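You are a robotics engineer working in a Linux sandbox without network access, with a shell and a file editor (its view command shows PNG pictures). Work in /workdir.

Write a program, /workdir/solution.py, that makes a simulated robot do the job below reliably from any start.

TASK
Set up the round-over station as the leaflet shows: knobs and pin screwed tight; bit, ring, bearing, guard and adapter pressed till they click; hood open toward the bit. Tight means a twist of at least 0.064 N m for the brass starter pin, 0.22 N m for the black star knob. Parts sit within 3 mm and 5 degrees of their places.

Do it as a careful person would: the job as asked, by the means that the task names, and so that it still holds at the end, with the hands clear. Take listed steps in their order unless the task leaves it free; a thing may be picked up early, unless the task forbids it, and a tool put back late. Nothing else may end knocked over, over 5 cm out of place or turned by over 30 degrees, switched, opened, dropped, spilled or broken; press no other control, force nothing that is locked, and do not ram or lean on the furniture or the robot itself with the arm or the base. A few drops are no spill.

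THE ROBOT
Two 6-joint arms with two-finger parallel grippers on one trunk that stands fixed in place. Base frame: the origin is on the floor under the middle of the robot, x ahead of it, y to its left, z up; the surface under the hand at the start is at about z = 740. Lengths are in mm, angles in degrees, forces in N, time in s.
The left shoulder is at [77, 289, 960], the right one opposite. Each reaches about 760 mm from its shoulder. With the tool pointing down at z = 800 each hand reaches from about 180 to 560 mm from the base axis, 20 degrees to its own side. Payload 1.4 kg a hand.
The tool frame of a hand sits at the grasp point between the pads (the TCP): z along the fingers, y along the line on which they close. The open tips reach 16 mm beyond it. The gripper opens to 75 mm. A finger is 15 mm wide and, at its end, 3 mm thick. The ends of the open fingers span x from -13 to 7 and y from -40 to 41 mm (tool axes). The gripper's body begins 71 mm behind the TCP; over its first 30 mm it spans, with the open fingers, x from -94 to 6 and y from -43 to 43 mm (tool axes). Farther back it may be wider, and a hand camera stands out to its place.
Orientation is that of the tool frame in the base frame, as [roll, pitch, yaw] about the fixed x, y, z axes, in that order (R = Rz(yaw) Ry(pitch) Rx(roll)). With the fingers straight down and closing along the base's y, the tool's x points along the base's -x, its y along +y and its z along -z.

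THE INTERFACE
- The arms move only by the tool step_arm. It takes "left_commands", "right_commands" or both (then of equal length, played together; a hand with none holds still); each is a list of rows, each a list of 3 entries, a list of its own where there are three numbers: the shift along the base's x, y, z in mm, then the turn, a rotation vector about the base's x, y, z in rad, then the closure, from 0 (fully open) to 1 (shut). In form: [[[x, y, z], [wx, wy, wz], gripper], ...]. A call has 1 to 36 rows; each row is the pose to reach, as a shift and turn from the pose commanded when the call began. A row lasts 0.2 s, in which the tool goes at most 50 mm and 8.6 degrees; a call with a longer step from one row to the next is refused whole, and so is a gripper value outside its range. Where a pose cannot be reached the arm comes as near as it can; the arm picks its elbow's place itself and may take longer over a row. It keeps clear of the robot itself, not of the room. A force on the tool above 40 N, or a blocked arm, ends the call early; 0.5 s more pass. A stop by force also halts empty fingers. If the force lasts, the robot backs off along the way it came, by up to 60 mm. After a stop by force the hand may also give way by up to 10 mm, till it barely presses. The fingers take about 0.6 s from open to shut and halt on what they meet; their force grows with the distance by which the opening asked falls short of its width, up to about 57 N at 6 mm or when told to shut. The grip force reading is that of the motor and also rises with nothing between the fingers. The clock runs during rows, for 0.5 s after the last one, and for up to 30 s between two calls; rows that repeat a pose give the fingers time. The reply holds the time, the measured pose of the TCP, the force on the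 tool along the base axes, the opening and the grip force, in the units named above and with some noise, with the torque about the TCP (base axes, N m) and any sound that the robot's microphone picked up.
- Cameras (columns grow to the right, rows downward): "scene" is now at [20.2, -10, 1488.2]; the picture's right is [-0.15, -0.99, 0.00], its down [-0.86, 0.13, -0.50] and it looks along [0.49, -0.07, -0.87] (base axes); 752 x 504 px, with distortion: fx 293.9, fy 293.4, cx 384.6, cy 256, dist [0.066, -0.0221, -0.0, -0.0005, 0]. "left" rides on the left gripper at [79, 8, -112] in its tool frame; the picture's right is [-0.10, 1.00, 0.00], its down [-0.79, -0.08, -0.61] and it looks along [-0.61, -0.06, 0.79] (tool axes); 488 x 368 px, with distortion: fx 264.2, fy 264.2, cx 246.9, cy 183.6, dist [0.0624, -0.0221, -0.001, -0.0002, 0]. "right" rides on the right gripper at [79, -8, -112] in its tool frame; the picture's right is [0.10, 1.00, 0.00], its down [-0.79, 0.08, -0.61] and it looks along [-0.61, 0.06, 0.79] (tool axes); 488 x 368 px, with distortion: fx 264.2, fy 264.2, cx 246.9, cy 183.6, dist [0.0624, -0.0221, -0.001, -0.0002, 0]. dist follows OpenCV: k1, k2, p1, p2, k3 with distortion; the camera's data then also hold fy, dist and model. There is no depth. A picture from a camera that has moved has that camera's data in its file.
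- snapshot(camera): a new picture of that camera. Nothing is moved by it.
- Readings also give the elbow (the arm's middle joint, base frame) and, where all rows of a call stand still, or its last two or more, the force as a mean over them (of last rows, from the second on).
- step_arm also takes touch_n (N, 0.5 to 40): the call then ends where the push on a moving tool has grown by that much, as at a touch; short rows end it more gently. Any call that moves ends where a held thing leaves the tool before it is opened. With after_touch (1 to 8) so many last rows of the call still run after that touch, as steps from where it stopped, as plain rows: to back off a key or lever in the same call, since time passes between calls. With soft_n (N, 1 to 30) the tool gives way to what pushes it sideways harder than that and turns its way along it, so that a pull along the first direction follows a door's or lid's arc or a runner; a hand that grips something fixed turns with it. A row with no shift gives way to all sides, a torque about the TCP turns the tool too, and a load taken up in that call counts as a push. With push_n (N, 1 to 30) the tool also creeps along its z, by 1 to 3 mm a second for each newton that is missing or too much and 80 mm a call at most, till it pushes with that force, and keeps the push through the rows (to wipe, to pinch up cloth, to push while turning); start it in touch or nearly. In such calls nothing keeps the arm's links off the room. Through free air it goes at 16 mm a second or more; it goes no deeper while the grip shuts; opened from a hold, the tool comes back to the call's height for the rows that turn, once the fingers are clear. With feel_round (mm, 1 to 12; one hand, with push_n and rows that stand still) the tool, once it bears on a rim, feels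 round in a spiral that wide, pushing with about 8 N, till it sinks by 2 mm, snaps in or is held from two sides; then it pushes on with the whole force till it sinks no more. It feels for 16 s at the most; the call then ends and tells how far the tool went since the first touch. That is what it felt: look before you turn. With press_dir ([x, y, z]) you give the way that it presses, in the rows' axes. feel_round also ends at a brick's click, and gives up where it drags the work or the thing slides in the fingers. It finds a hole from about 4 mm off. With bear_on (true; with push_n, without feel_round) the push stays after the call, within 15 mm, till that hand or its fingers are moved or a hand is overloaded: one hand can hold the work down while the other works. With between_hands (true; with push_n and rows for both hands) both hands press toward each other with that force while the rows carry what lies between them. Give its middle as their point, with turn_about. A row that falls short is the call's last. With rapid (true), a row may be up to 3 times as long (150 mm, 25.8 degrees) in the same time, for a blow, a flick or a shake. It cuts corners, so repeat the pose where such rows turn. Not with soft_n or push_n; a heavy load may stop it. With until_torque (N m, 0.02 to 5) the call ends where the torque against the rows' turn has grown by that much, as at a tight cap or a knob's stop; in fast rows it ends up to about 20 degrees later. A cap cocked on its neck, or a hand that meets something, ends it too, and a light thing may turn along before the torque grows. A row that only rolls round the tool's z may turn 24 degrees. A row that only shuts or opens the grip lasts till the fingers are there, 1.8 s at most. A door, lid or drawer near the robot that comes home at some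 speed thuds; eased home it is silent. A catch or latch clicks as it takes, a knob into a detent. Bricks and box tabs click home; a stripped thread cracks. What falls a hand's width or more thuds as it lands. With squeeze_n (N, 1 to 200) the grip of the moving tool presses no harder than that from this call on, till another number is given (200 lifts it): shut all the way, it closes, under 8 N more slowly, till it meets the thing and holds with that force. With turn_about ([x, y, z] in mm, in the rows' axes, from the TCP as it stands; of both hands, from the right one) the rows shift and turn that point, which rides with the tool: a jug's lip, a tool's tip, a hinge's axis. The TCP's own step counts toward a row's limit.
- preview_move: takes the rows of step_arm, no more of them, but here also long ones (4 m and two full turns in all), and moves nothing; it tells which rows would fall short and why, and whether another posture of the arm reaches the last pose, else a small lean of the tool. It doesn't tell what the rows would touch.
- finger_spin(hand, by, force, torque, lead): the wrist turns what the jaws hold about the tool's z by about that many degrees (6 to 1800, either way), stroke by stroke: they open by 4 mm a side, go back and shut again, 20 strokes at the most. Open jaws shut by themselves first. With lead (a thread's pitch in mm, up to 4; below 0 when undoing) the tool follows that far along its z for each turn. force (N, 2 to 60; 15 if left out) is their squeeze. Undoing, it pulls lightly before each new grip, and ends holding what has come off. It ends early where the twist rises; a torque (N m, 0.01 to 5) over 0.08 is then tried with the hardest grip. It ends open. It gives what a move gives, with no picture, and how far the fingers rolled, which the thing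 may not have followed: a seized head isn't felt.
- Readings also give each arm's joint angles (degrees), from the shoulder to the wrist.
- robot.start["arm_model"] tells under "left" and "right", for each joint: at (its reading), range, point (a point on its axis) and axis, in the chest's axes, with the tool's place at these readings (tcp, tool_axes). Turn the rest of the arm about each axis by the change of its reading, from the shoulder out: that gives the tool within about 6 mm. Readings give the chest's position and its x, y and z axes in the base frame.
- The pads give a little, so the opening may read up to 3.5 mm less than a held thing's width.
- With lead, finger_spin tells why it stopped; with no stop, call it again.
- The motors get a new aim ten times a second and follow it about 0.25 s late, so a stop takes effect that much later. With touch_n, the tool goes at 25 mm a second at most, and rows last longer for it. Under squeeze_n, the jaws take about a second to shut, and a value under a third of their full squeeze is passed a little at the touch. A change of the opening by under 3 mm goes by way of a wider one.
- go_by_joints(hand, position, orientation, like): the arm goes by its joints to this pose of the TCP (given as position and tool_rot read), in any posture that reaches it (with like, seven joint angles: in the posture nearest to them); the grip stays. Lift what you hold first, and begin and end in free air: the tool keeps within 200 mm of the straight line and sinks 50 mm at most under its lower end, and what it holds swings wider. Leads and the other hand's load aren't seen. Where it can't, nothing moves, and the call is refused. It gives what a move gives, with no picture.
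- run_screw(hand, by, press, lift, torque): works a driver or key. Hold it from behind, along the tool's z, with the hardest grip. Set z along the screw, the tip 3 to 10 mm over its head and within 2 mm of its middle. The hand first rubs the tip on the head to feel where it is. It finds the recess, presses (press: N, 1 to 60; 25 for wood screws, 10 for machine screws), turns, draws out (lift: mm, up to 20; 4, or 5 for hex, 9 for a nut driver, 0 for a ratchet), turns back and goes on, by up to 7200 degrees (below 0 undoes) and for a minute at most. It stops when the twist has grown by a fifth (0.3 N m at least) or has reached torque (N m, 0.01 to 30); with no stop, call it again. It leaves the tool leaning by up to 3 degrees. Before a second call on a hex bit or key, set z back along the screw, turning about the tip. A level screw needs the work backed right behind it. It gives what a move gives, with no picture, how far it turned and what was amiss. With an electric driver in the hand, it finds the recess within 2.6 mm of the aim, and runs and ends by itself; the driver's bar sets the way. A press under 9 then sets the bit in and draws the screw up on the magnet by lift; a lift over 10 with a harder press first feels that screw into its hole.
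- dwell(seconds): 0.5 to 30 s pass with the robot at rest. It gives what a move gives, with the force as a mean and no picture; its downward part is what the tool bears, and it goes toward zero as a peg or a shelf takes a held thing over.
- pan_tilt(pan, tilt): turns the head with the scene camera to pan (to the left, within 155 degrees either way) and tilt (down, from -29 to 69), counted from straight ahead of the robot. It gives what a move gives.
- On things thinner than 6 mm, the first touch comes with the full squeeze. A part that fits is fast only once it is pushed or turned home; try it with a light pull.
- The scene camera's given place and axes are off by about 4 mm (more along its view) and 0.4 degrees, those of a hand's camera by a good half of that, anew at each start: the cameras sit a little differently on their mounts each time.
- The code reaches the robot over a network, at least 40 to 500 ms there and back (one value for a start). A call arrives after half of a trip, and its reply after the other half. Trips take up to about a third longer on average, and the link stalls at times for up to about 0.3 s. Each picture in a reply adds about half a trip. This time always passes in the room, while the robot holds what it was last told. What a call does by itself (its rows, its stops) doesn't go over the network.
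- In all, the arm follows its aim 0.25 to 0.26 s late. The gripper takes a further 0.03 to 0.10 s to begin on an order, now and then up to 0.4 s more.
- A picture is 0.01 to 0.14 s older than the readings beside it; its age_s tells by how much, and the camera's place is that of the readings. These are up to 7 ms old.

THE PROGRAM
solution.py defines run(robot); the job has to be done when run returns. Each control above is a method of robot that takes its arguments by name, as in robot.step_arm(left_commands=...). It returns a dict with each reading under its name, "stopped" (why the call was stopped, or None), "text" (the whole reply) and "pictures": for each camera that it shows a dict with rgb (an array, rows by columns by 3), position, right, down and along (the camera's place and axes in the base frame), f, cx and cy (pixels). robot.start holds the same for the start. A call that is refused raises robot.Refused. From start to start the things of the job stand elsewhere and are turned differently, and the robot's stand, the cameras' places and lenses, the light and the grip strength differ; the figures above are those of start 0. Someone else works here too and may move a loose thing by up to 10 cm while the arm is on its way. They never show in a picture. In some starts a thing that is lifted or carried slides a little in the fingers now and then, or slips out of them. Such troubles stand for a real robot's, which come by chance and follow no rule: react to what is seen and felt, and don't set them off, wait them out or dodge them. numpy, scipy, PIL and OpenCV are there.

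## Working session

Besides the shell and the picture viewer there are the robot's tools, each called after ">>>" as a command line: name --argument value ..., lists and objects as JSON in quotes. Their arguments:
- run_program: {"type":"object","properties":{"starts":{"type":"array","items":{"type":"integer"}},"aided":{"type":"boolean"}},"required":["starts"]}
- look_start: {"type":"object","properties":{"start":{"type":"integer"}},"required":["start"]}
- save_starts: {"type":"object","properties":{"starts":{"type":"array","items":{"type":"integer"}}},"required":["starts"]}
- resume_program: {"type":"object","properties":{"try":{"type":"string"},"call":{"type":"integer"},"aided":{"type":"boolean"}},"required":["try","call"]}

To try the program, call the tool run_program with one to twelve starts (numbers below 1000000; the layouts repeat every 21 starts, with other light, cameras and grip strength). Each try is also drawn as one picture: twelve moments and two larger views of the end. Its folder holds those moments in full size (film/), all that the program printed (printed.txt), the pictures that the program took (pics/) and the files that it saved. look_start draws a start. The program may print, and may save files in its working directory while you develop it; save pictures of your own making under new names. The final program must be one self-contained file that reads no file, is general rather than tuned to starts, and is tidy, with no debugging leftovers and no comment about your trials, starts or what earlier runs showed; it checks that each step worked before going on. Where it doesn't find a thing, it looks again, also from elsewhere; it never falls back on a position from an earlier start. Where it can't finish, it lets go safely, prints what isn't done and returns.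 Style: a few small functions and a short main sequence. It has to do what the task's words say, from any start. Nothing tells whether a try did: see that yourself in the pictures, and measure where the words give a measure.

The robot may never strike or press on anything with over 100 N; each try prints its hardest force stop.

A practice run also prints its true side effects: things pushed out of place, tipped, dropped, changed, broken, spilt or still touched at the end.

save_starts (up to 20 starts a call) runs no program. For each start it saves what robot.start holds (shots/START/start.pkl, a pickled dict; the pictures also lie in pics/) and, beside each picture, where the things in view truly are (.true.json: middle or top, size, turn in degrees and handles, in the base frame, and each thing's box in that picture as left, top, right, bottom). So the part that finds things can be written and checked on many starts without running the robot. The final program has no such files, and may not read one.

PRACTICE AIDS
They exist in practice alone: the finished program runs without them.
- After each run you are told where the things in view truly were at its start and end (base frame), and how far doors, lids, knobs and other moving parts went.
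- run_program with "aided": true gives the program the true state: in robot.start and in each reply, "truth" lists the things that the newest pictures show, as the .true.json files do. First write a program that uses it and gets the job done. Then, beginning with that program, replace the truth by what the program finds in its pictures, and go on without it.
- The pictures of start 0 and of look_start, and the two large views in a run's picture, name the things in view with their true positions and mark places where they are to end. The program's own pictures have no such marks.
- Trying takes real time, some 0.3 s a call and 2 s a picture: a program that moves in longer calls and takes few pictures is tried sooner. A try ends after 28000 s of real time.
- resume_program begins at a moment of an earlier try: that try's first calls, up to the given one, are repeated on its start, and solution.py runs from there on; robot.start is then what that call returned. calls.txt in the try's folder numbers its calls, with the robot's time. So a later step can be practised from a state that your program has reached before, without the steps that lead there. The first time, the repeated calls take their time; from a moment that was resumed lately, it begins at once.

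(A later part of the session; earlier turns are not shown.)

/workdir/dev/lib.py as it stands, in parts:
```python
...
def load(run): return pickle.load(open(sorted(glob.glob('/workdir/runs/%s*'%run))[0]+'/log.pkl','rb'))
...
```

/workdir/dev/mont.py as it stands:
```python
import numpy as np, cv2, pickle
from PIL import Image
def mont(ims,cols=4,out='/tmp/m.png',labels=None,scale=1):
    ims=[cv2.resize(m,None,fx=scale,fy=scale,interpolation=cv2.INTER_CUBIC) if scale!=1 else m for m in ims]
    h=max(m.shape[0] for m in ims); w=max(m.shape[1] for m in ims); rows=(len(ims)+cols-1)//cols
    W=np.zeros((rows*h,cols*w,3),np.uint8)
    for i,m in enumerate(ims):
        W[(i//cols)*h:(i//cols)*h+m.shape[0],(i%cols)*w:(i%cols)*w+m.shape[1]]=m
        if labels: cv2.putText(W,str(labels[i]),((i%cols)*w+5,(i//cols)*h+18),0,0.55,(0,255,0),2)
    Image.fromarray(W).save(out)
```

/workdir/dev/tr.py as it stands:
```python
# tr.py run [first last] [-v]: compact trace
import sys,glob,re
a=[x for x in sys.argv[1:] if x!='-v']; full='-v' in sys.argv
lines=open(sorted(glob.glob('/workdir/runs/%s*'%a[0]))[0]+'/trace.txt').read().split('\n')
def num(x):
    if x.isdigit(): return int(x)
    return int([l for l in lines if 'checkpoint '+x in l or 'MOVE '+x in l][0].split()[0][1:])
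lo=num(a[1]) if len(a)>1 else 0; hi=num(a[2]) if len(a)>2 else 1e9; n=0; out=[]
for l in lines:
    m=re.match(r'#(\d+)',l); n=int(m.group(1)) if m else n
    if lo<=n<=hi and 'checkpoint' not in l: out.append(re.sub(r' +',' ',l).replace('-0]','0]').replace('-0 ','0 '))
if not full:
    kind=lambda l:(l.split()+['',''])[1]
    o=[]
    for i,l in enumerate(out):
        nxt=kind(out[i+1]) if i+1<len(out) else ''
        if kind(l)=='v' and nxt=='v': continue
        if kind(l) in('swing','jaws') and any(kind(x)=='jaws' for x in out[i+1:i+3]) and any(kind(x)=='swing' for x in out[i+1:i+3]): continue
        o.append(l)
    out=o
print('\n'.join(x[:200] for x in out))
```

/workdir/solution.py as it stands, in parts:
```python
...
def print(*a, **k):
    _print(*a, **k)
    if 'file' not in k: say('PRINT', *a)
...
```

```bash
cd /workdir; cat runs/018_start5/printed.txt | tail -20; cat dev/t2.py dev/t1.py dev/lay.py
```

```text
the left featherboard is not where it should be
from lib import *
ims=[]
for run,n in (('017_start1',444),('017_start19',494)):
    l={l['n']:l for l in load(run)}[n]; pic=picture_of(l); w=World(); vars(w).update(l['world'])
    w.P=np.eye(len(w.x))*1e-8; w.loosen('right slack',SLACK); T0=w.pose('hood')
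    for k in range(4):
        x,P=w.x.copy(),w.P.copy()
        w.put('hood',None,at(z=-1000),ON_TABLE); shades,others=balanced(w,pic),w.scene(['hood'])
        w.put('hood',None,T0@at(yaw=k*np.pi/2),doubt(2,.3,.1,2)); sh=fit(w,pic,['hood'],0)['hood']
        e=Edges(w,pic,['hood'],w.scene()); e.steps*=0; pr,off=pic.profiles(e,4); c=pr[:,abs(off)<=1].max(1)-np.median(pr,1)
        _,pts,cols=rendered(w,pic,w.pieces('hood'),e.pixels.min(0),e.pixels.max(0),25)
        print(run,'yaw %d share %.2f n %d resp %.2f like %.2f'%(yaw_of(w.pose('hood'))/DEG,sh,len(c),pic.response(e.pixels[None],e,1)[0]/len(c),likeness(shades,pic.pixels(pts),cols)),'met-unmet',[int((c>t).sum()*2-len(c)) for t in (2,3,5,8)])
        k=e.steps.any(1); im=cv2.resize((255*(pic.rgb/255)**.7).astype(np.uint8),None,fx=3,fy=3,interpolation=cv2.INTER_CUBIC)
        for p,kk,cc in zip(e.pixels,k,c): cv2.circle(im,tuple((p*3+1).astype(int)),2,(0,255,0) if cc>3 else (255,0,0),-1)
        m=(e.pixels.mean(0)*3).astype(int); ims.append(im[max(m[1]-200,0):max(m[1]-200,0)+400,m[0]-190:m[0]+190][::-1,::-1].copy())
        w.x,w.P=x,P
mont(ims,4)
from lib import *
R=lambda a,b,c,z=0: [at(z=z,yaw=y) for y in np.arange(a,b+.1,c)*DEG]
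ims=[]
for s in sys.argv[1:]:
    L=load(s); w=World()
    if s.startswith('007'):
        S=[l for l in L if 'pic' in l]; last=S[0]['last']; data=S[0]['pic']; pic=Picture(data,'scene')
    else:
        i=[k for k,l in enumerate(L) if l['call']=='snapshot'][0]; last=L[i-1]['reply']; data=L[i]['reply']['pictures']['scene']; pic=picture_of(L[i])
    for h in HANDS: w.note_arm(h,tool_of(last,h),q_of(last,h)); w.opening[h]=75
    w.put('scene camera',None,camera_pose(data),doubt(3,6,.4,.4))
    tr=json.load(open(glob.glob('/workdir/shots/%d/pics/*scene*.true.json'%(int(s.split('start')[1])%21))[0]))['things']
    print(s,[(t['name'][-5:],t['centre'][:2],t['yaw']+90) for t in tr if t['name'].split()[-1] in('hood','adapter')])
    for name,area,yaws in (('plate',(330,600,-250,150),R(-20,20,5,39.8)),('leaflet',(560,850,-400,200),R(-21,21,3)),('holder',(300,650,0,460),R(-45,45,5)),('fence',(280,700,-580,-150),R(50,130,4)),('adapter',(220,720,-520,100),[at()]),('hood',(200,680,-520,100),R(-45,30,15))):
        t=time.time(); w.put(name,None,at(),ON_TABLE)
        if name=='holder':
            for n,T in ON_HOLDER.items(): w.put(n,'holder',T,SEATED)
        ok=search(w,pic,name,area,yaws); far=[(a,s_,l) for a,T,s_,l in w.trials if norm(T[:2,3]-w.pose(name)[:2,3])>25]
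        print('  ',name,'(%d %d y%d)'%(*w.pose(name)[:2,3],yaw_of(w.pose(name))/DEG),'%d/%.2f/%.2f vs %d/%.2f/%.2f'%(w.trials[0][0],*w.trials[0][2:],*max(far,default=(0,0,0))),end='')
    print(flush=True)
    ims.append(overlay(w,pic,3)[390:900,900:1650])
mont(ims,2)
from lib import *
PLATE={s:(440,-30) for s in range(21)}; PLATE.update({s:(440,-130) for s in (1,7,15)}); PLATE.update({s:(490,-80) for s in (2,6,16,17)}); PLATE[12]=(490,20)
def truth(s):
    T={}
    for f in glob.glob('/workdir/shots/%d/pics/*.true.json'%s):
        for t in json.load(open(f))['things']: T[t['name']]=t
    return T
def world_of(s):
    T=truth(s); w=World(); P=lambda n: at(*T[n]['centre'][:2],740,(T[n]['yaw']+90)*DEG)
    for h in HANDS: w.note_arm(h,tool(250,440*side_of(h),1000),joints_for(h,tool(250,440*side_of(h),1000))); w.opening[h]=75
    w.put('plate',None,at(*PLATE[s],779.8),ON_TABLE); w.put('leaflet',None,at(PLATE[s][0]+240,PLATE[s][1],740),ON_TABLE)
    if 'drilled bit holder' in T: H=P('drilled bit holder')
    else: H=P('red insert ring')@at(-23,-40)
    w.put('holder',None,H,ON_TABLE)
    for n,t in ON_HOLDER.items(): w.put(n,'holder',t,SEATED)
    if 'aluminium fence' in T: w.put('fence',None,P('aluminium fence')@at(17.5),ON_TABLE)
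    if 'grey dust hood' in T: w.put('hood',None,P('grey dust hood'),ON_TABLE)
    if 'blue hose adapter' in T: w.put('adapter',None,P('blue hose adapter'),ON_TABLE)
    return w
def short(n): return ''.join(x[:3] for x in n.split())
if __name__=='__main__':
  for s in eval(sys.argv[1]):
    w=world_of(s); out=[]; t=time.time(); only=sys.argv[2].split(',') if len(sys.argv)>2 else None
    for n,seat in SEATS.items():
        if n not in w.things: out.append(n+' ?'); w.put(n,seat.base,seat.rest,SEATED); continue
        for k in range(3):
            if only and kind_of(n) not in only: break
            try: m=next_move(w,n)
            except Trouble: out.append(short(n)+' XXX'); break
            A,B=w.pose(n)@m.hold@DOWN,w.pose(m.place.base)@m.end@m.hold@DOWN
            out.append('%s %s%.0f p%.0f %.0f>%.0f'%(short(n),m.hand[0],m.cost,np.arcsin(A[2,0])/DEG,yaw_of(A)/DEG,yaw_of(B)/DEG)+('' if m.place is seat else ' via %s %.0f,%.0f'%(m.place.base,*m.end[:2,3])))
            w.put(n,m.place.base,m.end,SEATED)
            if m.place is seat: break
        w.put(n,seat.base,seat.rest,SEATED)
    print(s,' | '.join(out),'%.0fs'%(time.time()-t),flush=True)
```

```bash
cd /workdir; grep -l feel_round dev/*.py dev/src_v1/* runs/*/solution.py | tr '\n' ' '; echo; grep -n feel_round dev/src_v1/* | cut -c1-220; cat > dev/att.py <<'E'
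# att.py run: attempts per insertion
import sys,glob,re
for d in sorted(glob.glob('/workdir/runs/%s*'%sys.argv[1]),key=lambda d:(d.split('_')[0],int(d.split('start')[1]))):
    out=[]; name=None; ins=False
    for l in open(d+'/trace.txt'):
        w=l.split()
        if len(w)<2: continue
        if w[1]=='MOVE': name=''.join(x[:3] for x in l.split('MOVE ')[1].split('(')[0].split()[:-2]); p=re.findall(r't(\d+)\.',l)[-1]
        if w[1]=='insert': ins=True; n=0; continue
        if ins and w[1]=='look': n+=1
        if ins and w[1] in('press','screw','let_go','FAILED','PRINT'): ins=False; out.append('%s/p%s:%d'%(name,p,n//2))
    print(d.split('/')[-1],' '.join(out))
E
python3 dev/att.py 018; python3 dev/att.py 017
```

```text
dev/e8.py runs/014_start1/solution.py runs/015_start19/solution.py runs/016_start1/solution.py runs/016_start19/solution.py 
018_start0 bit/p20:1 rin/p10:1 bea/p9:1 pin/p15:2 fen/p10:1 fen/p15:1 lefkno/p15:1 rigkno/p35:1 hoo/p15:2
018_start2 bit/p25:2 rin/p30:1 bea/p29:1 pin/p40:1 fen/p5:1 lefkno/p45:1 rigkno/p40:1 hoo/p30:8
018_start3 bit/p20:1 rin/p15:1 bea/p9:1 pin/p10:2 fen/p10:1 fen/p14:1 lefkno/p15:1 rigkno/p44:1 hoo/p15:4
018_start4 bit/p20:1 rin/p15:3 bea/p9:1 pin/p15:1 fen/p10:0
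018_start5 bit/p20:1 rin/p15:2 bea/p9:1 pin/p15:1 fen/p15:1 lefkno/p15:1 rigkno/p30:1 hoo/p15:8 ada/p20:1 rigfea/p40:3 leffea/p10:2 gua/p20:1
018_start7 bit/p30:1 rin/p25:1 bea/p14:1 pin/p25:1 fen/p5:1 lefkno/p29:1 rigkno/p25:1 hoo/p10:1 ada/p15:1 rigfea/p25:1 rigfea/p10:1 leffea/p20:1 gua/p40:1
018_start8 bit/p20:1 rin/p10:1 bea/p14:1
018_start12 bit/p20:1 rin/p15:1 bea/p14:2 pin/p15:2 fen/p10:1 fen/p40:1 lefkno/p25:1 rigkno/p50:2 hoo/p30:1 ada/p30:1 rigfea/p40:2
018_start13 
018_start16 bit/p25:2 rin/p25:1 bea/p24:1 pin/p35:1 fen/p5:1 lefkno/p39:1
017_start1 bit/p25:1 rin/p25:2 bea/p9:1 pin/p20:1 fen/p5:1 lefkno/p35:1 rigkno/p20:1 hoo/p10:2 ada/p10:1
017_start2 bit/p25:1 rin/p25:6
017_start12 bit/p15:0
017_start19 bit/p15:1 rin/p10:1 bea/p9:1 pin/p15:5 fen/p10:1 fen/p15:1 lefkno/p14:1 rigkno/p29:1 hoo/p14:7
```

```bash
cd /workdir; cat dev/e8.py; grep -n -B6 -A12 feel_round runs/016_start19/solution.py | cut -c1-170 | head -70; for d in runs/014_start1 runs/015_start19 runs/016_start1 runs/016_start19; do python3 - <<E
import pickle
L=pickle.load(open('$d/log.pkl','rb'))
for l in L:
    if 'feel_round' in l['kw']:
        r=l['reply']; print('$d',l['n'],{k:v for k,v in l['kw'].items() if 'comm' not in k},[x[:200] for x in r['text'].split('\n') if x.split(':')[0] not in r or 'stop' in x])
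E
done | head -30
```

```text
def trial(cell, name):
    world = cell.world; move = next_move(world, name); hand, place = move.hand, move.place
    if place is not SEATS[name]: carry_out(cell, move); move = next_move(world, name); hand, place = move.hand, move.place
    take(cell, move); goal = lambda: world.pose(place.base) @ move.end
    cell.travel(hand, raised(at(place.aside) @ goal(), place.entry + 30) @ inv(world.pose(name)) @ world.pose(hand), 20); sight(cell, hand, name)
    for k, off in enumerate([(2.8, 0), (0, 2.8), (-2, -2), (0, -3.5)] * 2):
        wrong = lambda: at(abs(off[0]) if place.aside else off[0], off[1]) @ goal()
        lower(cell, hand, name, wrong, place.entry + 9, 0); sight(cell, hand, name)
        lower(cell, hand, name, wrong, -4, place.entry + 2, 4); sight(cell, hand, name); say('RES', name, k, 'contact', ms(-cell.miss(name, goal())), truth_of(name), fs(cell.force(hand)))
        if -cell.miss(name, goal())[2] > place.short + 1.2:
            if k < 4:
                t = cell.reply['time']; cell.send(hand, [cell.aim[hand]], 2, push_n=8, feel_round=4, press_dir=[0, 0, -1]); say('RES      %.0fs' % (cell.reply['time'] - t), {k: v for k, v in cell.reply.items() if not k.startswith(('left', 'right', 'chest', 'head', 'text', 'time', 'truth', 'pictures'))})
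                sight(cell, hand, name); say('RES      felt', ms(-cell.miss(name, goal())), truth_of(name), fs(cell.force(hand)))
            else:
                for i in range(5):
                    miss = cell.miss(name, goal()); cell.nudge(hand, name, np.r_[miss[:2], np.clip((cell.force(hand)[2] - 4) / 2.5, -2, 2), miss[3:] * .6], 1.6)
                    sight(cell, hand, name); say('RES      slid', ms(-cell.miss(name, goal())), truth_of(name), fs(cell.force(hand)))
                    if -cell.miss(name, goal())[2] < place.entry - 1.5: break
        if k < 7: cell.shift(hand, (0, 0, place.entry + 22 + cell.miss(name, goal())[2]), 5, 2)
    lower(cell, hand, name, goal, -4, place.entry + 2, 4)
    if name == 'hood':
        for d in ([7,0,0],[-14,0,0],[7,7,0],[0,-14,0]):
            cell.shift(hand, d, 3, 3); sight(cell, hand, name); say('RES play', ms(-cell.miss(name, goal())), truth_of(name), fs(cell.force(hand)))
    let_go(cell, move); leave(cell, move)
def run(robot):
    cell = Cell(robot); survey(cell)
    for name in (('pin',) if cell.world.pose('plate')[1, 3] < -110 else ('fence', 'hood')):
        trial(cell, name)
1245-    for k, off in enumerate([(2.8, 0), (0, 2.8), (-2, -2), (0, -3.5)] * 2):
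1246-        wrong = lambda: at(abs(off[0]) if place.aside else off[0], off[1]) @ goal()
1247-        lower(cell, hand, name, wrong, place.entry + 9, 0); sight(cell, hand, name)
1248-        lower(cell, hand, name, wrong, -4, place.entry + 2, 4); sight(cell, hand, name); say('RES', name, k, 'contact', ms(-cell.miss(name, goal())), truth_of(name),
1249-        if -cell.miss(name, goal())[2] > place.short + 1.2:
1250-            if k < 4:
1251:                t = cell.reply['time']; cell.send(hand, [cell.aim[hand]], 2, push_n=8, feel_round=4, press_dir=[0, 0, -1]); say('RES      %.0fs' % (cell.reply['time'
1252-                sight(cell, hand, name); say('RES      felt', ms(-cell.miss(name, goal())), truth_of(name), fs(cell.force(hand)))
1253-            else:
1254-                for i in range(5):
1255-                    miss = cell.miss(name, goal()); cell.nudge(hand, name, np.r_[miss[:2], np.clip((cell.force(hand)[2] - 4) / 2.5, -2, 2), miss[3:] * .6], 1.6)
1256-                    sight(cell, hand, name); say('RES      slid', ms(-cell.miss(name, goal())), truth_of(name), fs(cell.force(hand)))
1257-                    if -cell.miss(name, goal())[2] < place.entry - 1.5: break
1258-        if k < 7: cell.shift(hand, (0, 0, place.entry + 22 + cell.miss(name, goal())[2]), 5, 2)
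1259-    lower(cell, hand, name, goal, -4, place.entry + 2, 4)
1260-    if name == 'hood':
1261-        for d in ([7,0,0],[-14,0,0],[7,7,0],[0,-14,0]):
1262-            cell.shift(hand, d, 3, 3); sight(cell, hand, name); say('RES play', ms(-cell.miss(name, goal())), truth_of(name), fs(cell.force(hand)))
1263-    let_go(cell, move); leave(cell, move)
runs/016_start1 41 {'push_n': 8, 'feel_round': 4, 'press_dir': [0, 0, -1]} []
runs/016_start1 51 {'push_n': 8, 'feel_round': 4, 'press_dir': [0, 0, -1]} []
runs/016_start19 94 {'push_n': 8, 'feel_round': 4, 'press_dir': [0, 0, -1]} []
runs/016_start19 198 {'push_n': 8, 'feel_round': 4, 'press_dir': [0, 0, -1]} []
runs/016_start19 209 {'push_n': 8, 'feel_round': 4, 'press_dir': [0, 0, -1]} []
runs/016_start19 219 {'push_n': 8, 'feel_round': 4, 'press_dir': [0, 0, -1]} []Traceback (most recent call last):
  File "<stdin>", line 2, in <module>
FileNotFoundError: [Errno 2] No such file or directory: 'runs/014_start1/log.pkl'
Traceback (most recent call last):
  File "<stdin>", line 2, in <module>
FileNotFoundError: [Errno 2] No such file or directory: 'runs/015_start19/log.pkl'
```

```bash
cd /workdir; grep -h RES runs/016_start19/trace.txt runs/016_start1/trace.txt | cut -c1-170 | head -70; cd dev; python3 tr.py 018_start5 499 563 -v | cut -c1-120
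```

```text
#53 RES fence 0 contact [2.2 -0.8 0.3|-0.1 0.2 0.3] <493 -31 809 y0 t0> [-7 -3 6]
#67 RES fence 1 contact [1.8 1.0 1.2|0.5 -0.2 -0.1] <493 -30 809 y0 t0> [-0 -3 8]
#84 RES fence 2 contact [0.8 -1.0 -0.6|0.5 -0.1 0.0] <492 -31 810 y0 t0> [3 1 5]
#93 RES fence 3 contact [2.9 -2.0 15.2|1.1 -0.5 0.3] <494 -33 825 y0 t1> [-1 -0 7]
#94 RES      18s {'stopped': None, 'the right tool went since the first touch': [2.0, 4.2, -3.9]}
#95 RES      felt [4.0 0.6 8.4|-3.7 -0.2 1.7] <495 -28 819 y1 t4> [-1 -1 4]
#109 RES fence 4 contact [2.1 -0.1 -1.3|0.5 0.3 0.1] <493 -31 810 y0 t0> [-5 -1 5]
#124 RES fence 5 contact [1.2 1.5 -1.9|0.5 0.1 0.1] <493 -30 809 y0 t0> [-3 -5 8]
#144 RES fence 6 contact [1.7 0.2 1.1|1.1 -0.6 0.0] <492 -31 810 y0 t0> [2 -1 7]
#161 RES fence 7 contact [2.1 -0.0 0.9|1.1 -0.5 0.2] <492 -31 809 y0 t0> [1 4 7]
#187 RES hood 0 contact [0.0 0.1 -0.3|-0.2 0.5 0.1] <497 -30 807 y0 t0> [-4 -3 4]
#197 RES hood 1 contact [-0.3 3.1 6.0|0.1 -0.1 -0.1] <497 -27 813 y0 t1> [2 0 8]
#198 RES      18s {'stopped': None, 'the right tool went since the first touch': [0.7, 0.5, -1.3]}
#199 RES      felt [1.3 5.4 5.3|2.0 -0.7 -1.0] <498 -26 812 y-1 t2> [-0 -1 8]
#208 RES hood 2 contact [1.4 -5.0 6.3|-0.7 0.3 0.2] <498 -35 813 y0 t1> [-0 0 7]
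#209 RES      18s {'stopped': None, 'the right tool went since the first touch': [3.1, 3.1, -0.7]}
#210 RES      felt [6.4 -0.7 5.8|0.7 -1.9 -0.1] <502 -31 813 y-1 t1> [-1 0 8]
#218 RES hood 3 contact [0.1 -6.7 6.2|-0.4 0.2 -0.2] <497 -37 813 y-1 t1> [2 1 5]
#219 RES      19s {'stopped': None, 'the right tool went since the first touch': [1.1, -0.8, 0.1]}
#220 RES      felt [0.3 -7.9 6.2|-0.9 1.1 0.5] <498 -38 813 y0 t2> [-0 0 8]
#228 RES hood 4 contact [1.3 0.2 4.1|0.0 0.5 -0.0] <497 -29 813 y-1 t0> [-2 -2 4]
#230 RES      slid [0.2 0.1 0.4|0.0 0.2 0.0] <497 -30 807 y-1 t0> [1 0 1]
#238 RES hood 5 contact [-0.5 3.0 5.9|0.1 0.0 0.1] <496 -28 813 y0 t0> [2 0 6]
#240 RES      slid [-0.5 3.0 6.2|0.2 0.0 0.1] <496 -27 813 y0 t0> [-1 -1 4]
#242 RES      slid [0.0 2.1 6.0|0.4 -0.1 -0.0] <496 -27 813 y0 t0> [2 1 7]
#244 RES      slid [-0.3 0.5 6.1|0.4 -0.1 -0.2] <496 -29 813 y-1 t0> [-1 -1 1]
#246 RES      slid [-0.1 -0.7 4.8|0.3 0.1 -0.2] <497 -30 812 y-1 t0> [-3 -1 0]
#248 RES      slid [-0.4 -0.2 3.4|0.1 0.2 -0.1] <497 -31 810 y-1 t0> [-2 -2 -0]
#258 RES hood 6 contact [2.9 -1.8 6.2|-0.1 -0.0 0.2] <500 -32 813 y0 t0> [-3 -2 8]
#260 RES      slid [3.2 -1.7 6.2|0.0 -0.4 0.2] <500 -32 813 y0 t0> [2 1 12]
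#262 RES      slid [2.8 -0.9 6.5|-0.1 -1.0 0.3] <499 -31 813 y0 t1> [2 1 8]
#264 RES      slid [2.9 0.9 6.7|0.1 -0.9 -0.0] <500 -30 813 y-1 t1> [0 -1 1]
#266 RES      slid [2.5 0.8 6.6|0.2 -1.0 0.0] <499 -30 813 y-1 t1> [3 0 5]
#268 RES      slid [1.2 1.2 6.6|0.2 -0.5 0.1] <498 -30 813 y0 t1> [-1 -1 2]
#278 RES hood 7 contact [-0.8 -3.2 6.1|-0.1 0.1 0.2] <496 -33 813 y0 t0> [-3 -1 4]
#280 RES      slid [-0.7 -3.2 6.1|-0.5 0.4 0.3] <496 -33 813 y0 t1> [-3 -2 4]
#282 RES      slid [-0.8 -2.8 5.8|-1.1 0.4 0.4] <496 -33 812 y0 t1> [-3 -2 4]
#284 RES      slid [-0.6 -2.8 5.9|-0.8 -0.0 0.3] <496 -33 812 y0 t1> [2 1 9]
#286 RES      slid [-0.2 -1.8 6.2|-0.9 0.3 0.2] <497 -32 812 y0 t1> [-3 -3 3]
#288 RES      slid [-0.6 -1.6 6.3|-0.8 0.2 0.2] <497 -32 812 y0 t1> [1 0 7]
#290 RES play [0.7 -0.6 2.8|-0.3 1.2 -0.2] <497 -30 809 y0 t1> [-4 -3 1]
#292 RES play [-1.5 1.5 2.4|0.3 -0.7 0.1] <496 -30 807 y0 t1> [5 0 1]
#294 RES play [-0.8 0.4 3.0|-1.1 0.3 0.2] <496 -29 810 y0 t1> [-2 -5 -0]
#296 RES play [-0.8 0.2 0.6|0.7 0.2 -0.2] <496 -30 807 y-1 t0> [2 2 3]
#23 RES pin 0 contact [0.5 0.3 6.5|0.2 0.5 0.1] <390 -195 797 y-37 t0> [-5 -1 12]
#32 RES pin 1 contact [0.6 1.1 6.5|-0.4 -0.2 -0.3] <390 -195 797 y-37 t0> [-1 -3 15]
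#40 RES pin 2 contact [-1.8 -1.7 8.5|0.0 0.1 0.1] <388 -197 799 y-36 t0> [-2 -1 8]
#41 RES      17s {'stopped': None, 'the right tool went since the first touch': [2.8, 2.3, -2.4]}
#42 RES      felt [0.8 -0.2 5.8|-0.8 1.2 -0.7] <390 -195 797 y-32 t0> [-2 -0 8]
#50 RES pin 3 contact [-0.2 -3.6 7.7|-0.1 0.1 0.1] <389 -200 799 y-31 t1> [-3 -1 8]
#51 RES      17s {'stopped': None, 'the right tool went since the first touch': [0.2, 0.2, -0.1]}
#52 RES      felt [1.0 -3.7 8.3|0.6 -2.4 0.3] <390 -200 799 y-31 t4> [-1 -1 8]
#61 RES pin 4 contact [0.4 0.4 6.4|-0.1 0.6 -0.2] <390 -195 797 y-31 t0> [-2 -1 10]
#69 RES pin 5 contact [-0.7 3.0 8.3|-0.0 -0.0 0.2] <389 -192 799 y-31 t1> [-1 -0 4]
#71 RES      slid [-0.7 3.0 8.3|0.2 -0.1 0.2] <389 -192 799 y-31 t1> [-1 0 7]
#73 RES      slid [0.7 0.1 8.4|-0.0 -0.1 -0.1] <390 -195 799 y-31 t0> [-2 1 -1]
#75 RES      slid [0.3 0.2 7.8|-0.0 0.0 -0.1] <390 -196 798 y-31 t0> [0 1 0]
#77 RES      slid [0.6 0.4 6.6|0.1 0.0 -0.2] <390 -195 797 y-31 t0> [0 1 1]
#85 RES pin 6 contact [-2.4 -2.3 8.2|-0.1 -0.1 -0.2] <387 -199 799 y-31 t0> [-2 -1 6]
#87 RES      slid [-2.3 -2.2 8.6|-0.4 0.8 -0.1] <387 -198 799 y-31 t1> [-3 -1 6]
#89 RES      slid [-2.2 -1.7 8.5|-0.4 0.8 -0.1] <387 -198 799 y-31 t1> [-2 -1 7]
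#91 RES      slid [4.4 1.1 9.0|-0.2 -0.7 0.1] <394 -195 799 y-31 t1> [-1 -0 -0]
#93 RES      slid [3.9 0.4 8.4|-0.1 -0.9 -0.0] <393 -195 799 y-31 t1> [0 0 4]
#95 RES      slid [3.7 0.4 8.7|0.1 -1.5 0.0] <393 -195 799 y-31 t1> [2 0 3]
#104 RES pin 7 contact [-0.6 -3.6 8.2|-0.0 0.2 0.3] <389 -199 799 y-31 t0> [-3 -1 12]
#106 RES      slid [-0.5 -1.9 8.6|-0.1 0.1 0.4] <389 -199 799 y-31 t0> [-3 -2 9]
#108 RES      slid [0.3 1.8 8.9|-0.1 0.0 0.6] <390 -195 799 y-30 t0> [-1 -1 0]
#110 RES      slid [0.6 0.4 7.0|-0.1 -0.1 0.3] <390 -195 797 y-30 t0> [0 0 1]
#499 look plate 0.90 hood 0.76 (488.9 -40.2 829.7 y-0.5 t1.3) <494 -35 857 y0 t1>
#501 v [-2.1 -0.5 10.1|0.0 0.3 0.4] [2 1 0]
#502 v [1.2 1.2 14.8|0.4 -0.2 0.4] [0 -1 -1]
#503 look plate 0.87 hood 0.82 (497.0 -32.8 792.9 y-0.4 t0.3) <502 -27 820 y0 t0>
#504 v [-0.9 -1.0 8.4|-0.3 0.6 -0.0] [2 1 -1]
#505 v [-0.7 -0.3 9.0|-0.4 0.1 -0.1] [3 2 0]
#506 v [-0.1 -0.9 5.9|-0.3 -0.1 -0.3] [3 2 0]
#507 v [-0.1 -1.0 5.2|-0.2 -0.3 -0.2] [0 0 3]
#508 v [-0.7 -0.5 4.7|-0.2 -0.3 -0.1] [1 1 6]
#509 look plate 0.88 hood 0.70 (491.5 -36.1 785.1 y-1.1 t0.4) <496 -31 812 y-1 t1>
#511 v [-2.7 -3.1 11.1|-0.6 0.7 -0.4] [1 1 0]
#512 v [-0.4 0.1 12.7|-0.0 0.2 -0.3] [3 2 -1]
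#513 v [0.3 0.3 15.2|0.0 -0.0 -0.3] [2 1 -1]
#514 look plate 0.93 hood 0.81 (495.2 -34.0 793.7 y-1.2 t0.1) <500 -28 821 y-1 t1>
#515 v [-0.9 -0.7 10.1|-0.1 0.0 0.3] [3 2 0]
#516 v [-0.7 -0.8 9.9|-0.1 0.0 0.3] [1 1 -1]
#517 v [1.6 0.4 11.4|0.2 -0.3 0.2] [-2 -1 -1]
#518 v [0.4 0.2 7.6|0.1 -0.2 0.3] [0 0 0]
#519 v [0.5 -0.7 4.7|0.1 -0.2 0.2] [0 0 0]
#520 v [1.0 -1.0 4.0|0.1 -0.2 0.1] [0 0 3]
#521 v [0.7 -0.5 3.3|0.1 -0.1 0.2] [-2 -1 5]
#522 v [0.8 -0.6 2.5|0.2 -0.2 0.1] [-1 -1 11]
#523 look plate 0.88 hood 0.77 (492.9 -35.5 785.2 y-0.7 t0.5) <498 -30 813 y-1 t1>
#525 v [-3.2 -0.6 12.8|-0.2 0.3 0.2] [1 1 0]
#526 look plate 0.86 hood 0.76 (492.5 -36.2 791.5 y-0.7 t0.4) <498 -31 818 y-1 t1>
#527 v [-0.5 -1.7 6.9|-0.3 0.6 0.3] [2 1 0]
#528 v [0.7 -0.1 8.3|-0.1 0.3 0.3] [0 0 -1]
#529 v [-1.6 -0.4 6.7|-0.2 0.2 0.3] [2 1 1]
#530 v [-1.6 -0.4 6.1|-0.1 0.0 0.3] [3 1 5]
#531 v [-1.4 -0.8 5.3|-0.0 -0.1 0.3] [2 2 7]
#532 look plate 0.81 hood 0.74 (490.8 -36.9 785.7 y-0.7 t0.2) <496 -31 813 y-1 t1>
#534 v [0.3 0.1 14.8|-0.1 -0.1 0.1] [-2 -1 0]
#535 look plate 0.87 hood 0.81 (495.9 -34.7 794.5 y-0.8 t0.1) <501 -28 822 y-1 t1>
#536 v [-1.1 -1.2 6.3|-0.3 0.5 0.2] [3 2 2]
#537 v [-0.9 -1.7 5.7|-0.2 0.2 0.2] [3 2 5]
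#538 v [-1.1 -1.5 5.2|-0.2 0.3 0.2] [2 1 5]
#539 v [-0.9 -1.8 4.3|-0.2 0.2 0.2] [2 1 10]
#540 look plate 0.84 hood 0.76 (490.8 -37.7 785.0 y-0.8 t0.3) <496 -32 813 y0 t1>
#542 look plate 0.88 hood 0.82 (494.6 -36.0 795.8 y-0.9 t0.2) <500 -29 823 y0 t1>
#543 v [-0.3 -1.7 7.5|-0.4 0.8 0.1] [2 1 0]
#544 v [-0.8 -0.1 7.7|0.1 0.1 0.3] [3 2 -1]
#545 v [-0.6 -1.1 6.7|-0.0 0.1 0.2] [2 1 0]
#546 v [2.0 1.2 8.9|0.3 -0.4 0.2] [-1 -1 -1]
#547 v [1.5 2.1 11.4|0.3 -0.4 0.0] [0 -1 0]
#548 v [-0.1 1.0 8.3|0.2 -0.2 -0.0] [2 1 1]
#549 v [-1.0 0.4 8.6|0.0 0.0 -0.3] [1 0 0]
#550 v [-0.7 -0.2 7.0|0.0 0.1 -0.3] [0 -1 0]
#551 v [-0.3 -1.0 4.8|0.0 0.1 -0.1] [1 1 8]
#552 v [-0.6 -0.9 3.8|-0.2 -0.0 0.1] [1 1 11]
#553 look plate 0.79 hood 0.73 (491.1 -37.2 785.1 y-0.9 t0.2) <496 -31 813 y-1 t1>
#555 v [0.0 0.7 14.5|0.2 0.1 -0.0] [-2 -1 -1]
#556 look plate 0.74 hood 0.82 (495.7 -35.0 793.7 y-1.0 t0.3) <500 -28 821 y0 t0>
#557 v [-0.7 -0.4 6.8|-0.1 0.6 0.2] [3 2 2]
#558 v [-0.8 -0.1 6.1|0.0 0.2 0.2] [2 1 5]
#559 v [-0.9 -0.2 5.5|0.0 0.2 0.2] [0 -1 5]
#560 v [-0.6 0.5 2.1|0.3 -0.0 0.2] [1 1 2]
#561 v [-0.7 1.1 -0.2|0.3 -0.0 0.3] [-1 -1 2]
#562 v [-0.6 0.7 -0.7|0.3 -0.0 0.2] [1 0 10]
#563 look plate 0.79 hood 0.82 (490.7 -35.9 779.8 y-0.8 t0.3) <496 -30 807 y0 t0>
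#563 let_go
```

```bash
cd /workdir/dev; cat lag.py; python3 - <<'E'
from lib import *
L=load('018_start5')
for l in L[498:506]:
    print(l['n'],l['call'],{k:(len(v) if isinstance(v,list) else v) for k,v in l['kw'].items()})
print(L[500]['reply']['text'])
print(L[500]['kw'])
E
```

```text
from lib import *
L=pickle.load(open('/workdir/runs/%s/log.pkl'%sys.argv[1],'rb')); h=sys.argv[2]
aim=None; prev=None; R=[]
for l in L:
    r=l['reply']
    if l['call']!='step_arm' or h+'_commands' not in l['kw']: continue
    T=tool_of(r,h); q=q_of(r,h)
    if aim is None: aim=T; prev=(T,q); continue
    row=l['kw'][h+'_commands'][-1]; new=moved(aim,np.r_[row[0],row[1]]); J=joint_jacobian(*chain(h,q))
    dc=np.linalg.solve(J,step_between(aim,new)); aim=new
    lag=np.linalg.solve(J,step_between(T,aim)); dq=np.linalg.solve(J,step_between(prev[0],T)); prev=(T,q)
    R.append((l['n'],dc/DEG,dq/DEG,lag/DEG,r[h+'_mean force'][2] if h+'_mean force' in r else 0))
    if r['stopped']: aim=T
np.set_printoptions(precision=2,formatter={'float':lambda v:'%5.2f'%v})
for n,dc,dq,lag,f in R:
    if eval(sys.argv[3]): print(n,'cmd',dc[:5],'dq',dq[:5],'lag',lag[:6],'%.0f'%f)
499 snapshot {'camera': 'right'}
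500 step_arm {'right_commands': 3}
501 step_arm {'right_commands': 6}
502 step_arm {'right_commands': 5}
503 snapshot {'camera': 'right'}
504 step_arm {'right_commands': 6}
505 step_arm {'right_commands': 3}
506 step_arm {'right_commands': 4}
time: 1289.2
left_position: [252.0, 440.1, 1001.4]
left_tool_rot: [-179.6, -1.7, -178.8]
left_wrist_force: [0.7, 0.0, 0.7]
left_mean force: [-0.26, -0.11, 0.09]
left_wrist_torque: [-0.03, -0.01, 0.0]
left_opening: 42.7
left_finger_force: 0.0
left_joint angles: [-30.6, 2.3, 0.0, 97.8, 81.7, 90.5, -29.4]
left_elbow: [85.6, 313.4, 1222.9]
right_position: [495.3, -19.3, 849.6]
right_tool_rot: [177.5, 17.8, 176.9]
right_wrist_force: [2.1, 1.7, -0.6]
right_mean force: [1.96, 1.08, -0.14]
right_wrist_torque: [0.01, 0.02, 0.03]
right_opening: 30.5
right_finger_force: 58.6
right_joint angles: [32.7, 54.5, 0.0, 54.0, 55.5, 98.2, 34.2]
right_elbow: [257.3, -171.3, 1113.6]
right joints allow a turn about the tool's z of: [80.0, -160.0]
chest position: [0.3, 0.1, 960.1]
chest axes: [[1.0, 0.0, 0.0], [0.0, 1.0, 0.0], [0.0, 0.0, 1.0]]
head pan, tilt: [0.1, 60.1]
{'right_commands': [[[0.6893843483740625, 0.6361209449353282, -8.05264765666152], [-0.0003057934976243251, -0.003397020604394374, -0.0018096563045608138], 1.0], [[1.3787686967480681, 1.272241889870653, -16.105295313323154], [-0.0006115869952486508, -0.006794041208788756, -0.00361931260912163], 1.0], [[2.0681530451221306, 1.9083628348059776, -24.157942969984674], [-0.0009173804928729778, -0.01019106181318313, -0.005428968913682449], 1.0], [[2.757537393496193, 2.544483779741306, -32.210590626646194], [-0.0012231739904972991, -0.013588082417577446, -0.007238625218243268], 1.0], [[2.757537393496193, 2.544483779741306, -32.210590626646194], [-0.0012231739904972991, -0.013588082417577446, -0.007238625218243268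], 1.0], [[2.757537393496193, 2.544483779741306, -32.210590626646194], [-0.0012231739904972991, -0.013588082417577446, -0.007238625218243268], 1.0]]}
```

```bash
cd /workdir/dev; python3 lag.py 018_start5 right "500<=n<=562" | cut -c1-170
```

```text
500 cmd [ 0.00  0.04 -0.54  0.49  0.00] dq [-0.02  0.62 -0.44 -0.73 -0.09] lag [ 0.08  1.16 -2.09  1.38  1.41  3.20] 0
501 cmd [ 0.25  1.29  5.01 -6.85  0.64] dq [ 0.30  1.20  6.13 -7.78  0.45] lag [ 0.02  1.07 -2.88  2.15  1.60  3.42] -0
502 cmd [ 0.00  0.10 -1.22  1.02  0.17] dq [-0.05  0.03 -1.09  0.42 -0.04] lag [ 0.09  1.18 -3.09  2.79  1.82  3.69] -1
504 cmd [ 0.20 -1.23  3.09 -1.59  0.35] dq [ 0.15 -0.51  1.94 -0.38  0.30] lag [ 0.13  0.40 -1.81  1.54  1.83  3.68] -1
505 cmd [ 0.04 -0.48  0.87 -0.82  0.04] dq [ 0.20 -0.49  0.80 -0.67  0.37] lag [-0.02  0.41 -1.73  1.39  1.51  3.49] -0
506 cmd [-0.08 -0.08  0.86 -0.99 -0.19] dq [-0.06 -0.17  1.04 -1.08  0.07] lag [-0.04  0.48 -1.88  1.47  1.25  3.31] -0
507 cmd [-0.00  0.11  0.48 -0.59 -0.00] dq [ 0.00 -0.32  0.77 -0.68  0.03] lag [-0.04  0.89 -2.13  1.54  1.21  3.35] 3
508 cmd [ 0.00  0.12  0.47 -0.59  0.00] dq [ 0.08 -0.05  0.21 -0.16 -0.00] lag [-0.13  1.06 -1.87  1.12  1.22  3.37] 6
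510 cmd [-0.17  2.04 -7.11  5.44 -0.21] dq [-0.13  2.51 -8.04  4.90 -0.02] lag [-0.14  0.76 -1.28  1.83  1.08  2.90] -1
511 cmd [-0.24 -0.67  2.43 -1.19 -0.46] dq [-0.33 -0.21  2.38 -0.48 -0.26] lag [-0.07  0.28 -1.16  1.08  0.84  2.71] -0
512 cmd [ 0.05 -0.42  0.09 -0.58 -0.20] dq [ 0.06 -0.17  0.01 -0.63 -0.24] lag [-0.08  0.03 -1.08  1.13  0.89  2.45] -1
513 cmd [-0.00 -0.20 -0.07  0.13  0.00] dq [-0.00 -0.20 -0.17  0.16  0.06] lag [-0.07  0.03 -0.98  1.11  0.83  2.23] -1
515 cmd [ 0.12 -1.14  3.09 -2.06  0.03] dq [ 0.15 -1.53  3.68 -2.23  0.04] lag [-0.11  0.37 -1.47  1.22  0.82  2.48] -0
516 cmd [-0.01  0.19 -0.02 -0.20  0.01] dq [-0.03  0.02  0.00 -0.03 -0.01] lag [-0.08  0.53 -1.50  1.06  0.83  2.66] -1
517 cmd [ 0.01  0.17 -0.03 -0.17  0.02] dq [-0.04  0.13 -0.55  0.00 -0.06] lag [-0.03  0.59 -1.00  0.90  0.93  2.84] -1
518 cmd [ 0.04  0.11  0.39 -0.28  0.05] dq [ 0.06 -0.00  0.85 -0.71  0.01] lag [-0.05  0.69 -1.45  1.33  0.97  3.03] -0
519 cmd [ 0.00  0.21  0.28 -0.35  0.04] dq [-0.09 -0.01  0.71 -0.69  0.00] lag [ 0.04  0.90 -1.86  1.67  1.00  3.21] -0
520 cmd [ 0.00  0.11  0.48 -0.59  0.00] dq [-0.06  0.11 -0.04 -0.06  0.01] lag [ 0.10  0.90 -1.34  1.14  0.99  3.16] 3
521 cmd [ 0.00  0.12  0.47 -0.59  0.00] dq [ 0.04  0.16 -0.14  0.06 -0.07] lag [ 0.06  0.86 -0.73  0.49  1.07  3.21] 5
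522 cmd [-0.00  0.12  0.46 -0.59 -0.00] dq [-0.01 -0.15  0.49 -0.46 -0.00] lag [ 0.08  1.13 -0.74  0.35  1.07  3.15] 11
524 cmd [-0.16  0.58 -6.41  5.65 -0.16] dq [-0.22  1.25 -6.16  4.49 -0.08] lag [ 0.13  0.43 -0.96  1.51  1.01  2.67] -0
525 cmd [ 0.03  0.41  0.84 -0.47  0.06] dq [ 0.19  0.03  1.96 -0.81  0.09] lag [-0.03  0.78 -2.02  1.82  0.98  2.73] 0
527 cmd [ 0.11 -0.42  1.48 -1.31  0.10] dq [ 0.01 -0.03  1.13 -0.89 -0.05] lag [ 0.07  0.36 -1.60  1.37  1.11  2.99] -0
528 cmd [ 0.11 -0.45  0.48 -0.39  0.14] dq [ 0.10 -0.05 -0.21 -0.09  0.03] lag [ 0.08 -0.05 -0.91  1.06  1.22  3.21] -1
529 cmd [ 0.06 -0.29  1.24 -1.11  0.12] dq [ 0.17 -0.61  1.49 -0.88  0.19] lag [-0.04  0.26 -1.14  0.83  1.15  3.28] 1
530 cmd [ 0.00  0.11  0.48 -0.59  0.00] dq [ 0.02 -0.33  0.77 -0.66  0.04] lag [-0.05  0.69 -1.41  0.89  1.12  3.31] 5
531 cmd [-0.00  0.12  0.47 -0.59 -0.00] dq [-0.06 -0.20  0.55 -0.48 -0.01] lag [ 0.01  1.01 -1.48  0.78  1.13  3.29] 7
533 cmd [-0.28  1.08 -4.88  4.57 -0.37] dq [-0.14  1.15 -4.70  3.40 -0.04] lag [-0.12  1.00 -1.79  2.01  0.84  2.67] -0
534 cmd [-0.09  0.31 -0.08 -0.13 -0.09] dq [-0.08  0.52 -0.48  0.09  0.00] lag [-0.13  0.81 -1.43  1.82  0.75  2.73] -0
536 cmd [ 0.14 -1.05  3.04 -1.93 -0.01] dq [ 0.10 -0.54  2.85 -1.66 -0.12] lag [-0.10  0.26 -1.14  1.49  0.84  2.98] 2
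537 cmd [-0.00  0.11  0.48 -0.59 -0.00] dq [-0.02 -0.49  1.08 -0.88  0.11] lag [-0.08  0.84 -1.71  1.77  0.73  2.95] 5
538 cmd [ 0.00  0.11  0.48 -0.59 -0.00] dq [ 0.01  0.13 -0.16  0.11 -0.06] lag [-0.09  0.83 -1.08  1.07  0.79  2.93] 5
539 cmd [ 0.00  0.12  0.47 -0.59  0.00] dq [-0.01 -0.09  0.41 -0.40  0.05] lag [-0.07  1.03 -1.01  0.87  0.74  2.96] 10
541 cmd [-0.14  0.95 -5.35  4.35  0.00] dq [-0.19  0.89 -4.27  3.18 -0.13] lag [-0.02  1.11 -2.13  2.07  0.88  2.80] -1
543 cmd [ 0.24 -0.87  2.94 -2.17  0.16] dq [ 0.11  0.27  1.38 -0.87  0.05] lag [ 0.10 -0.07 -0.48  0.72  0.98  3.04] -0
544 cmd [ 0.10 -0.69  1.06 -0.90  0.08] dq [ 0.16 -1.30  2.43 -2.03 -0.05] lag [ 0.05  0.53 -1.82  1.85  1.12  3.22] -1
545 cmd [ 0.01  0.23  0.26 -0.48  0.11] dq [-0.07  0.01  0.20 -0.15  0.09] lag [ 0.13  0.74 -1.74  1.50  1.14  3.36] -0
546 cmd [ 0.05  0.08 -0.58  0.48  0.06] dq [ 0.07  0.01 -0.48 -0.15  0.00] lag [ 0.12  0.82 -1.87  2.15  1.21  3.48] -1
547 cmd [ 0.01  0.09 -0.16  0.41  0.05] dq [ 0.10  0.07 -0.71  0.77  0.03] lag [ 0.03  0.86 -1.35  1.81  1.23  3.30] -0
548 cmd [-0.05  0.09  0.42 -0.23  0.01] dq [-0.02 -0.14  0.95 -0.59 -0.04] lag [-0.00  1.08 -1.87  2.17  1.29  3.23] 1
549 cmd [-0.04  0.13 -0.36  0.37  0.04] dq [ 0.02  0.11 -0.31  0.51  0.11] lag [-0.07  1.10 -1.93  2.02  1.20  2.90] -0
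550 cmd [-0.05  0.19  0.34 -0.57 -0.04] dq [-0.10  0.16  0.08 -0.17 -0.09] lag [-0.02  1.12 -1.66  1.62  1.25  2.75] 0
551 cmd [ 0.01  0.14  0.44 -0.66  0.02] dq [-0.08 -0.09  0.68 -0.72 -0.02] lag [ 0.07  1.35 -1.89  1.66  1.29  2.85] 8
552 cmd [ 0.00  0.12  0.47 -0.59  0.00] dq [ 0.12  0.02  0.18 -0.18  0.20] lag [-0.05  1.44 -1.61  1.26  1.09  2.93] 11
554 cmd [-0.28  0.73 -5.69  4.98 -0.50] dq [-0.16  0.61 -4.54  3.55 -0.40] lag [-0.17  1.60 -2.82  2.73  1.01  2.74] -0
555 cmd [-0.08  0.47  0.32 -0.61  0.11] dq [-0.15  0.93 -0.49 -0.08 -0.02] lag [-0.09  1.16 -2.05  2.22  1.14  2.71] -1
557 cmd [ 0.27 -1.17  3.15 -1.99  0.31] dq [ 0.22 -0.52  2.54 -1.47  0.08] lag [-0.05  0.45 -1.31  1.62  1.36  2.87] 2
558 cmd [ 0.06 -0.29  1.27 -1.31  0.16] dq [ 0.08 -0.64  1.37 -1.17  0.08] lag [-0.07  0.78 -1.37  1.46  1.43  2.99] 5
559 cmd [ 0.00  0.12  0.47 -0.59  0.00] dq [-0.00 -0.02  0.17 -0.15 -0.00] lag [-0.07  0.91 -1.06  1.03  1.42  2.99] 5
560 cmd [-0.00  0.13  0.45 -0.58 -0.00] dq [ 0.02 -0.17  1.12 -1.27 -0.10] lag [-0.08  1.19 -1.70  1.70  1.54  2.93] 2
561 cmd [-0.00  0.13  0.45 -0.58 -0.00] dq [ 0.06  0.17  0.21 -0.39 -0.01] lag [-0.14  1.16 -1.48  1.52  1.55  2.97] 2
562 cmd [-0.00  0.13  0.44 -0.58 -0.00] dq [-0.04 -0.01  0.14 -0.12  0.02] lag [-0.10  1.30 -1.17  1.06  1.54  2.91] 10
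```

```bash
cd /workdir/dev; python3 tr.py 018_start8 76 -v | cut -c1-130 | head -50; echo; python3 tr.py 018_start3 76 110 -v | cut -c1-130 | tail -24
```

```text
#76 v [-2.8 0.5 5.4|-0.2 0.2 -0.4] [-1 -1 0]
#77 v [-1.6 -0.7 1.3|-0.5 0.3 -0.4] [-1 -2 1]
#78 v [0.3 -1.5 -1.1|-0.3 0.2 0.0] [0 1 1]
#79 v [-0.4 -1.1 -2.2|-0.2 0.1 0.1] [0 0 0]
#80 v [0.8 1.3 -0.4|0.2 -0.1 0.2] [-1 -2 0]
#81 jaws 17.7 [-2 -2 0]
#83 look plate 1.00 bearing 0.90 (303.7 155.3 799.7 y2.1 t1.3) <310 157 802 y2 t0>
#83 insert
#85 look plate 0.88 bearing 0.75 (434.8 -31.1 828.2 y-46.8 t0.6) <437 -33 833 y-47 t1>
#86 v [0.9 -0.6 22.7|0.3 -0.3 0.2] [0 0 1]
#87 v [0.2 0.4 17.4|0.3 -0.3 0.3] [0 0 1]
#88 look plate 0.83 bearing 0.79 (437.6 -30.8 804.2 y-47.5 t0.3) <440 -33 809 y-47 t1>
#89 v [2.2 -0.9 11.4|0.0 -0.1 -0.3] [-2 -1 0]
#90 v [-0.3 -0.9 10.7|-0.0 0.1 -0.2] [1 1 0]
#91 v [-0.2 -0.8 10.8|-0.0 0.1 -0.2] [-1 0 -1]
#92 v [0.4 -0.2 11.0|0.0 -0.0 -0.2] [0 -1 0]
#93 v [0.9 0.3 8.4|0.0 -0.0 -0.1] [0 0 1]
#94 v [1.3 0.8 5.9|0.2 -0.2 -0.1] [0 0 1]
#95 v [1.0 1.6 2.5|0.1 -0.2 0.0] [0 0 1]
#96 v [0.9 1.7 0.5|0.2 -0.2 0.0] [1 0 3]
#97 v [1.2 1.1 -0.5|0.2 -0.3 -0.1] [0 0 9]
#98 look plate 0.80 bearing 0.88 (437.2 -28.5 786.3 y-47.7 t0.5) <440 -30 791 y-47 t1>
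#98 press
#99 v [0.7 1.3 -0.6|0.3 -0.5 0.0] [-3 -2 10]
#100 v [0.7 0.9 -1.1|0.3 -0.5 -0.1] [-3 -2 14]
#101 v [0.8 0.8 -1.9|0.2 -0.4 -0.1] [-2 -1 18]
#102 v [1.1 0.2 -2.7|0.2 -0.4 -0.1] [-2 -2 24]
#103 ! heard pop
#103 v [0.9 -0.2 -3.6|0.2 -0.4 -0.2] [-3 -2 28]
#104 v [-0.7 -1.0 -6.2|-0.1 -0.1 -0.1] [-4 -3 29]
#105 v [-0.8 -0.8 -8.1|-0.1 -0.0 -0.1] [-4 -3 29]
#105 PRINT no click was heard
#106 ! heard pop
#107 FAILED <run_path>.Trouble: no click was heard


#88 v [0.4 -0.9 -0.4|0.1 0.1 0.1] [0 0 5]
#89 ! heard snap
#89 v [0.2 -0.7 -1.1|0.1 0.1 0.1] [1 -1 10]
#89 press
#89 let_go
#91 ! heard pop
#91 jaws 27.4 [0 0 1]
#91 leave
#93 look plate 0.79 bearing 0.93 (435.1 -23.5 787.2 y-47.5 t0.4) <440 -30 792 y-55 t0>
#93 MOVE pin left 3.5 (411.2 292.1 787.8 y16.1 t10.0) > plate (381.9 -85.0 809.7 y-47.8 t10.0)
#95 look plate 0.95 pin 0.82 (414.9 293.2 757.9 y-19.9 t0.1) <422 286 769 y-20 t0>
#96 v [-0.1 -0.0 21.5|-0.0 0.1 -0.2] [0 0 0]
#97 look plate 0.93 pin 0.82 (415.0 293.3 757.9 y-19.9 t0.1) <422 286 769 y-20 t0>
#98 v [0.9 -0.6 5.5|-0.1 0.1 0.1] [0 0 0]
#99 v [-1.8 -1.0 0.6|0.1 -0.0 0.1] [0 0 0]
#100 jaws 12.7 [1 0 2]
#102 look plate 0.92 pin 0.82 (417.2 293.9 791.8 y-19.9 t0.2) <423 287 803 y-20 t1>
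#102 insert
#105 look plate 0.65 pin 0.71 (383.5 -86.3 822.4 y-83.3 t0.2) <388 -92 835 y-83 t0>
#106 v [-0.8 1.4 15.3|0.5 0.1 0.4] [0 0 0]
#107 v [-2.1 0.9 13.0|0.2 0.3 0.0] [0 0 -1]
#108 v [0.4 -1.6 19.1|-0.4 -0.2 -0.0] [2 -3 0]
#109 look plate 0.71 pin 0.68 (384.4 -89.4 798.1 y-83.8 t0.5) <389 -96 810 y-83 t1>
#110 v [-1.2 -0.1 15.3|-0.2 0.0 -0.0] [0 0 -1]
```

```bash
cd /workdir/dev; python3 - <<'E'
from lib import *
L=load('018_start8')
for a,b in zip(L,L[1:]):
    if b['call']=='snapshot' and b['n']>60:
        r=b['reply']; print(b['n'],[k for k in r if k not in a['reply']],[k for k in a['reply'] if k not in r],r.get('time'),a['reply']['time'],np.subtract(r['left_position'],a['reply']['left_position']),r['pictures']['left']['age_s'],r['pictures']['left']['position'])
print(L[-3]['reply']['text'] if L[-3]['call']=='snapshot' else [l for l in L if l['call']=='snapshot'][-2]['reply']['text'])
E
```

```text
Traceback (most recent call last):
  File "<stdin>", line 5, in <module>
KeyError: 'left_position'
```

```bash
cd /workdir/dev; python3 - <<'E'
from lib import *
L=load('018_start8')
l=[l for l in L if l['n']==98][0]; r=l['reply']; print(r.keys(), r['text']); print({k:v for k,v in r['pictures']['left'].items() if k!='rgb'})
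for l in L:
    if 96<=l['n']<=106 and l['call']=='step_arm': r=l['reply']; print(l['n'],r['time'],r['left_position'],r['left_opening'],r.get('heard'),list(r.get('pictures') or []))
E
sed -n 95,108p /workdir/runs/018_start8/calls.txt | cut -c1-200
```

```text
dict_keys(['stopped', 'text', 'taken', 'truth', 'pictures']) taken
95 199.3 s step_arm
96 200.7 s step_arm
97 202.1 s step_arm
98 202.2 s snapshot
99 203.8 s step_arm
100 205.2 s step_arm
101 206.6 s step_arm
102 207.9 s step_arm
103 209.3 s step_arm
104 210.7 s step_arm
105 212.2 s step_arm
106 219.9 s step_arm
107 219.9 s snapshotTraceback (most recent call last):
  File "<stdin>", line 3, in <module>
KeyError: 'left'
```

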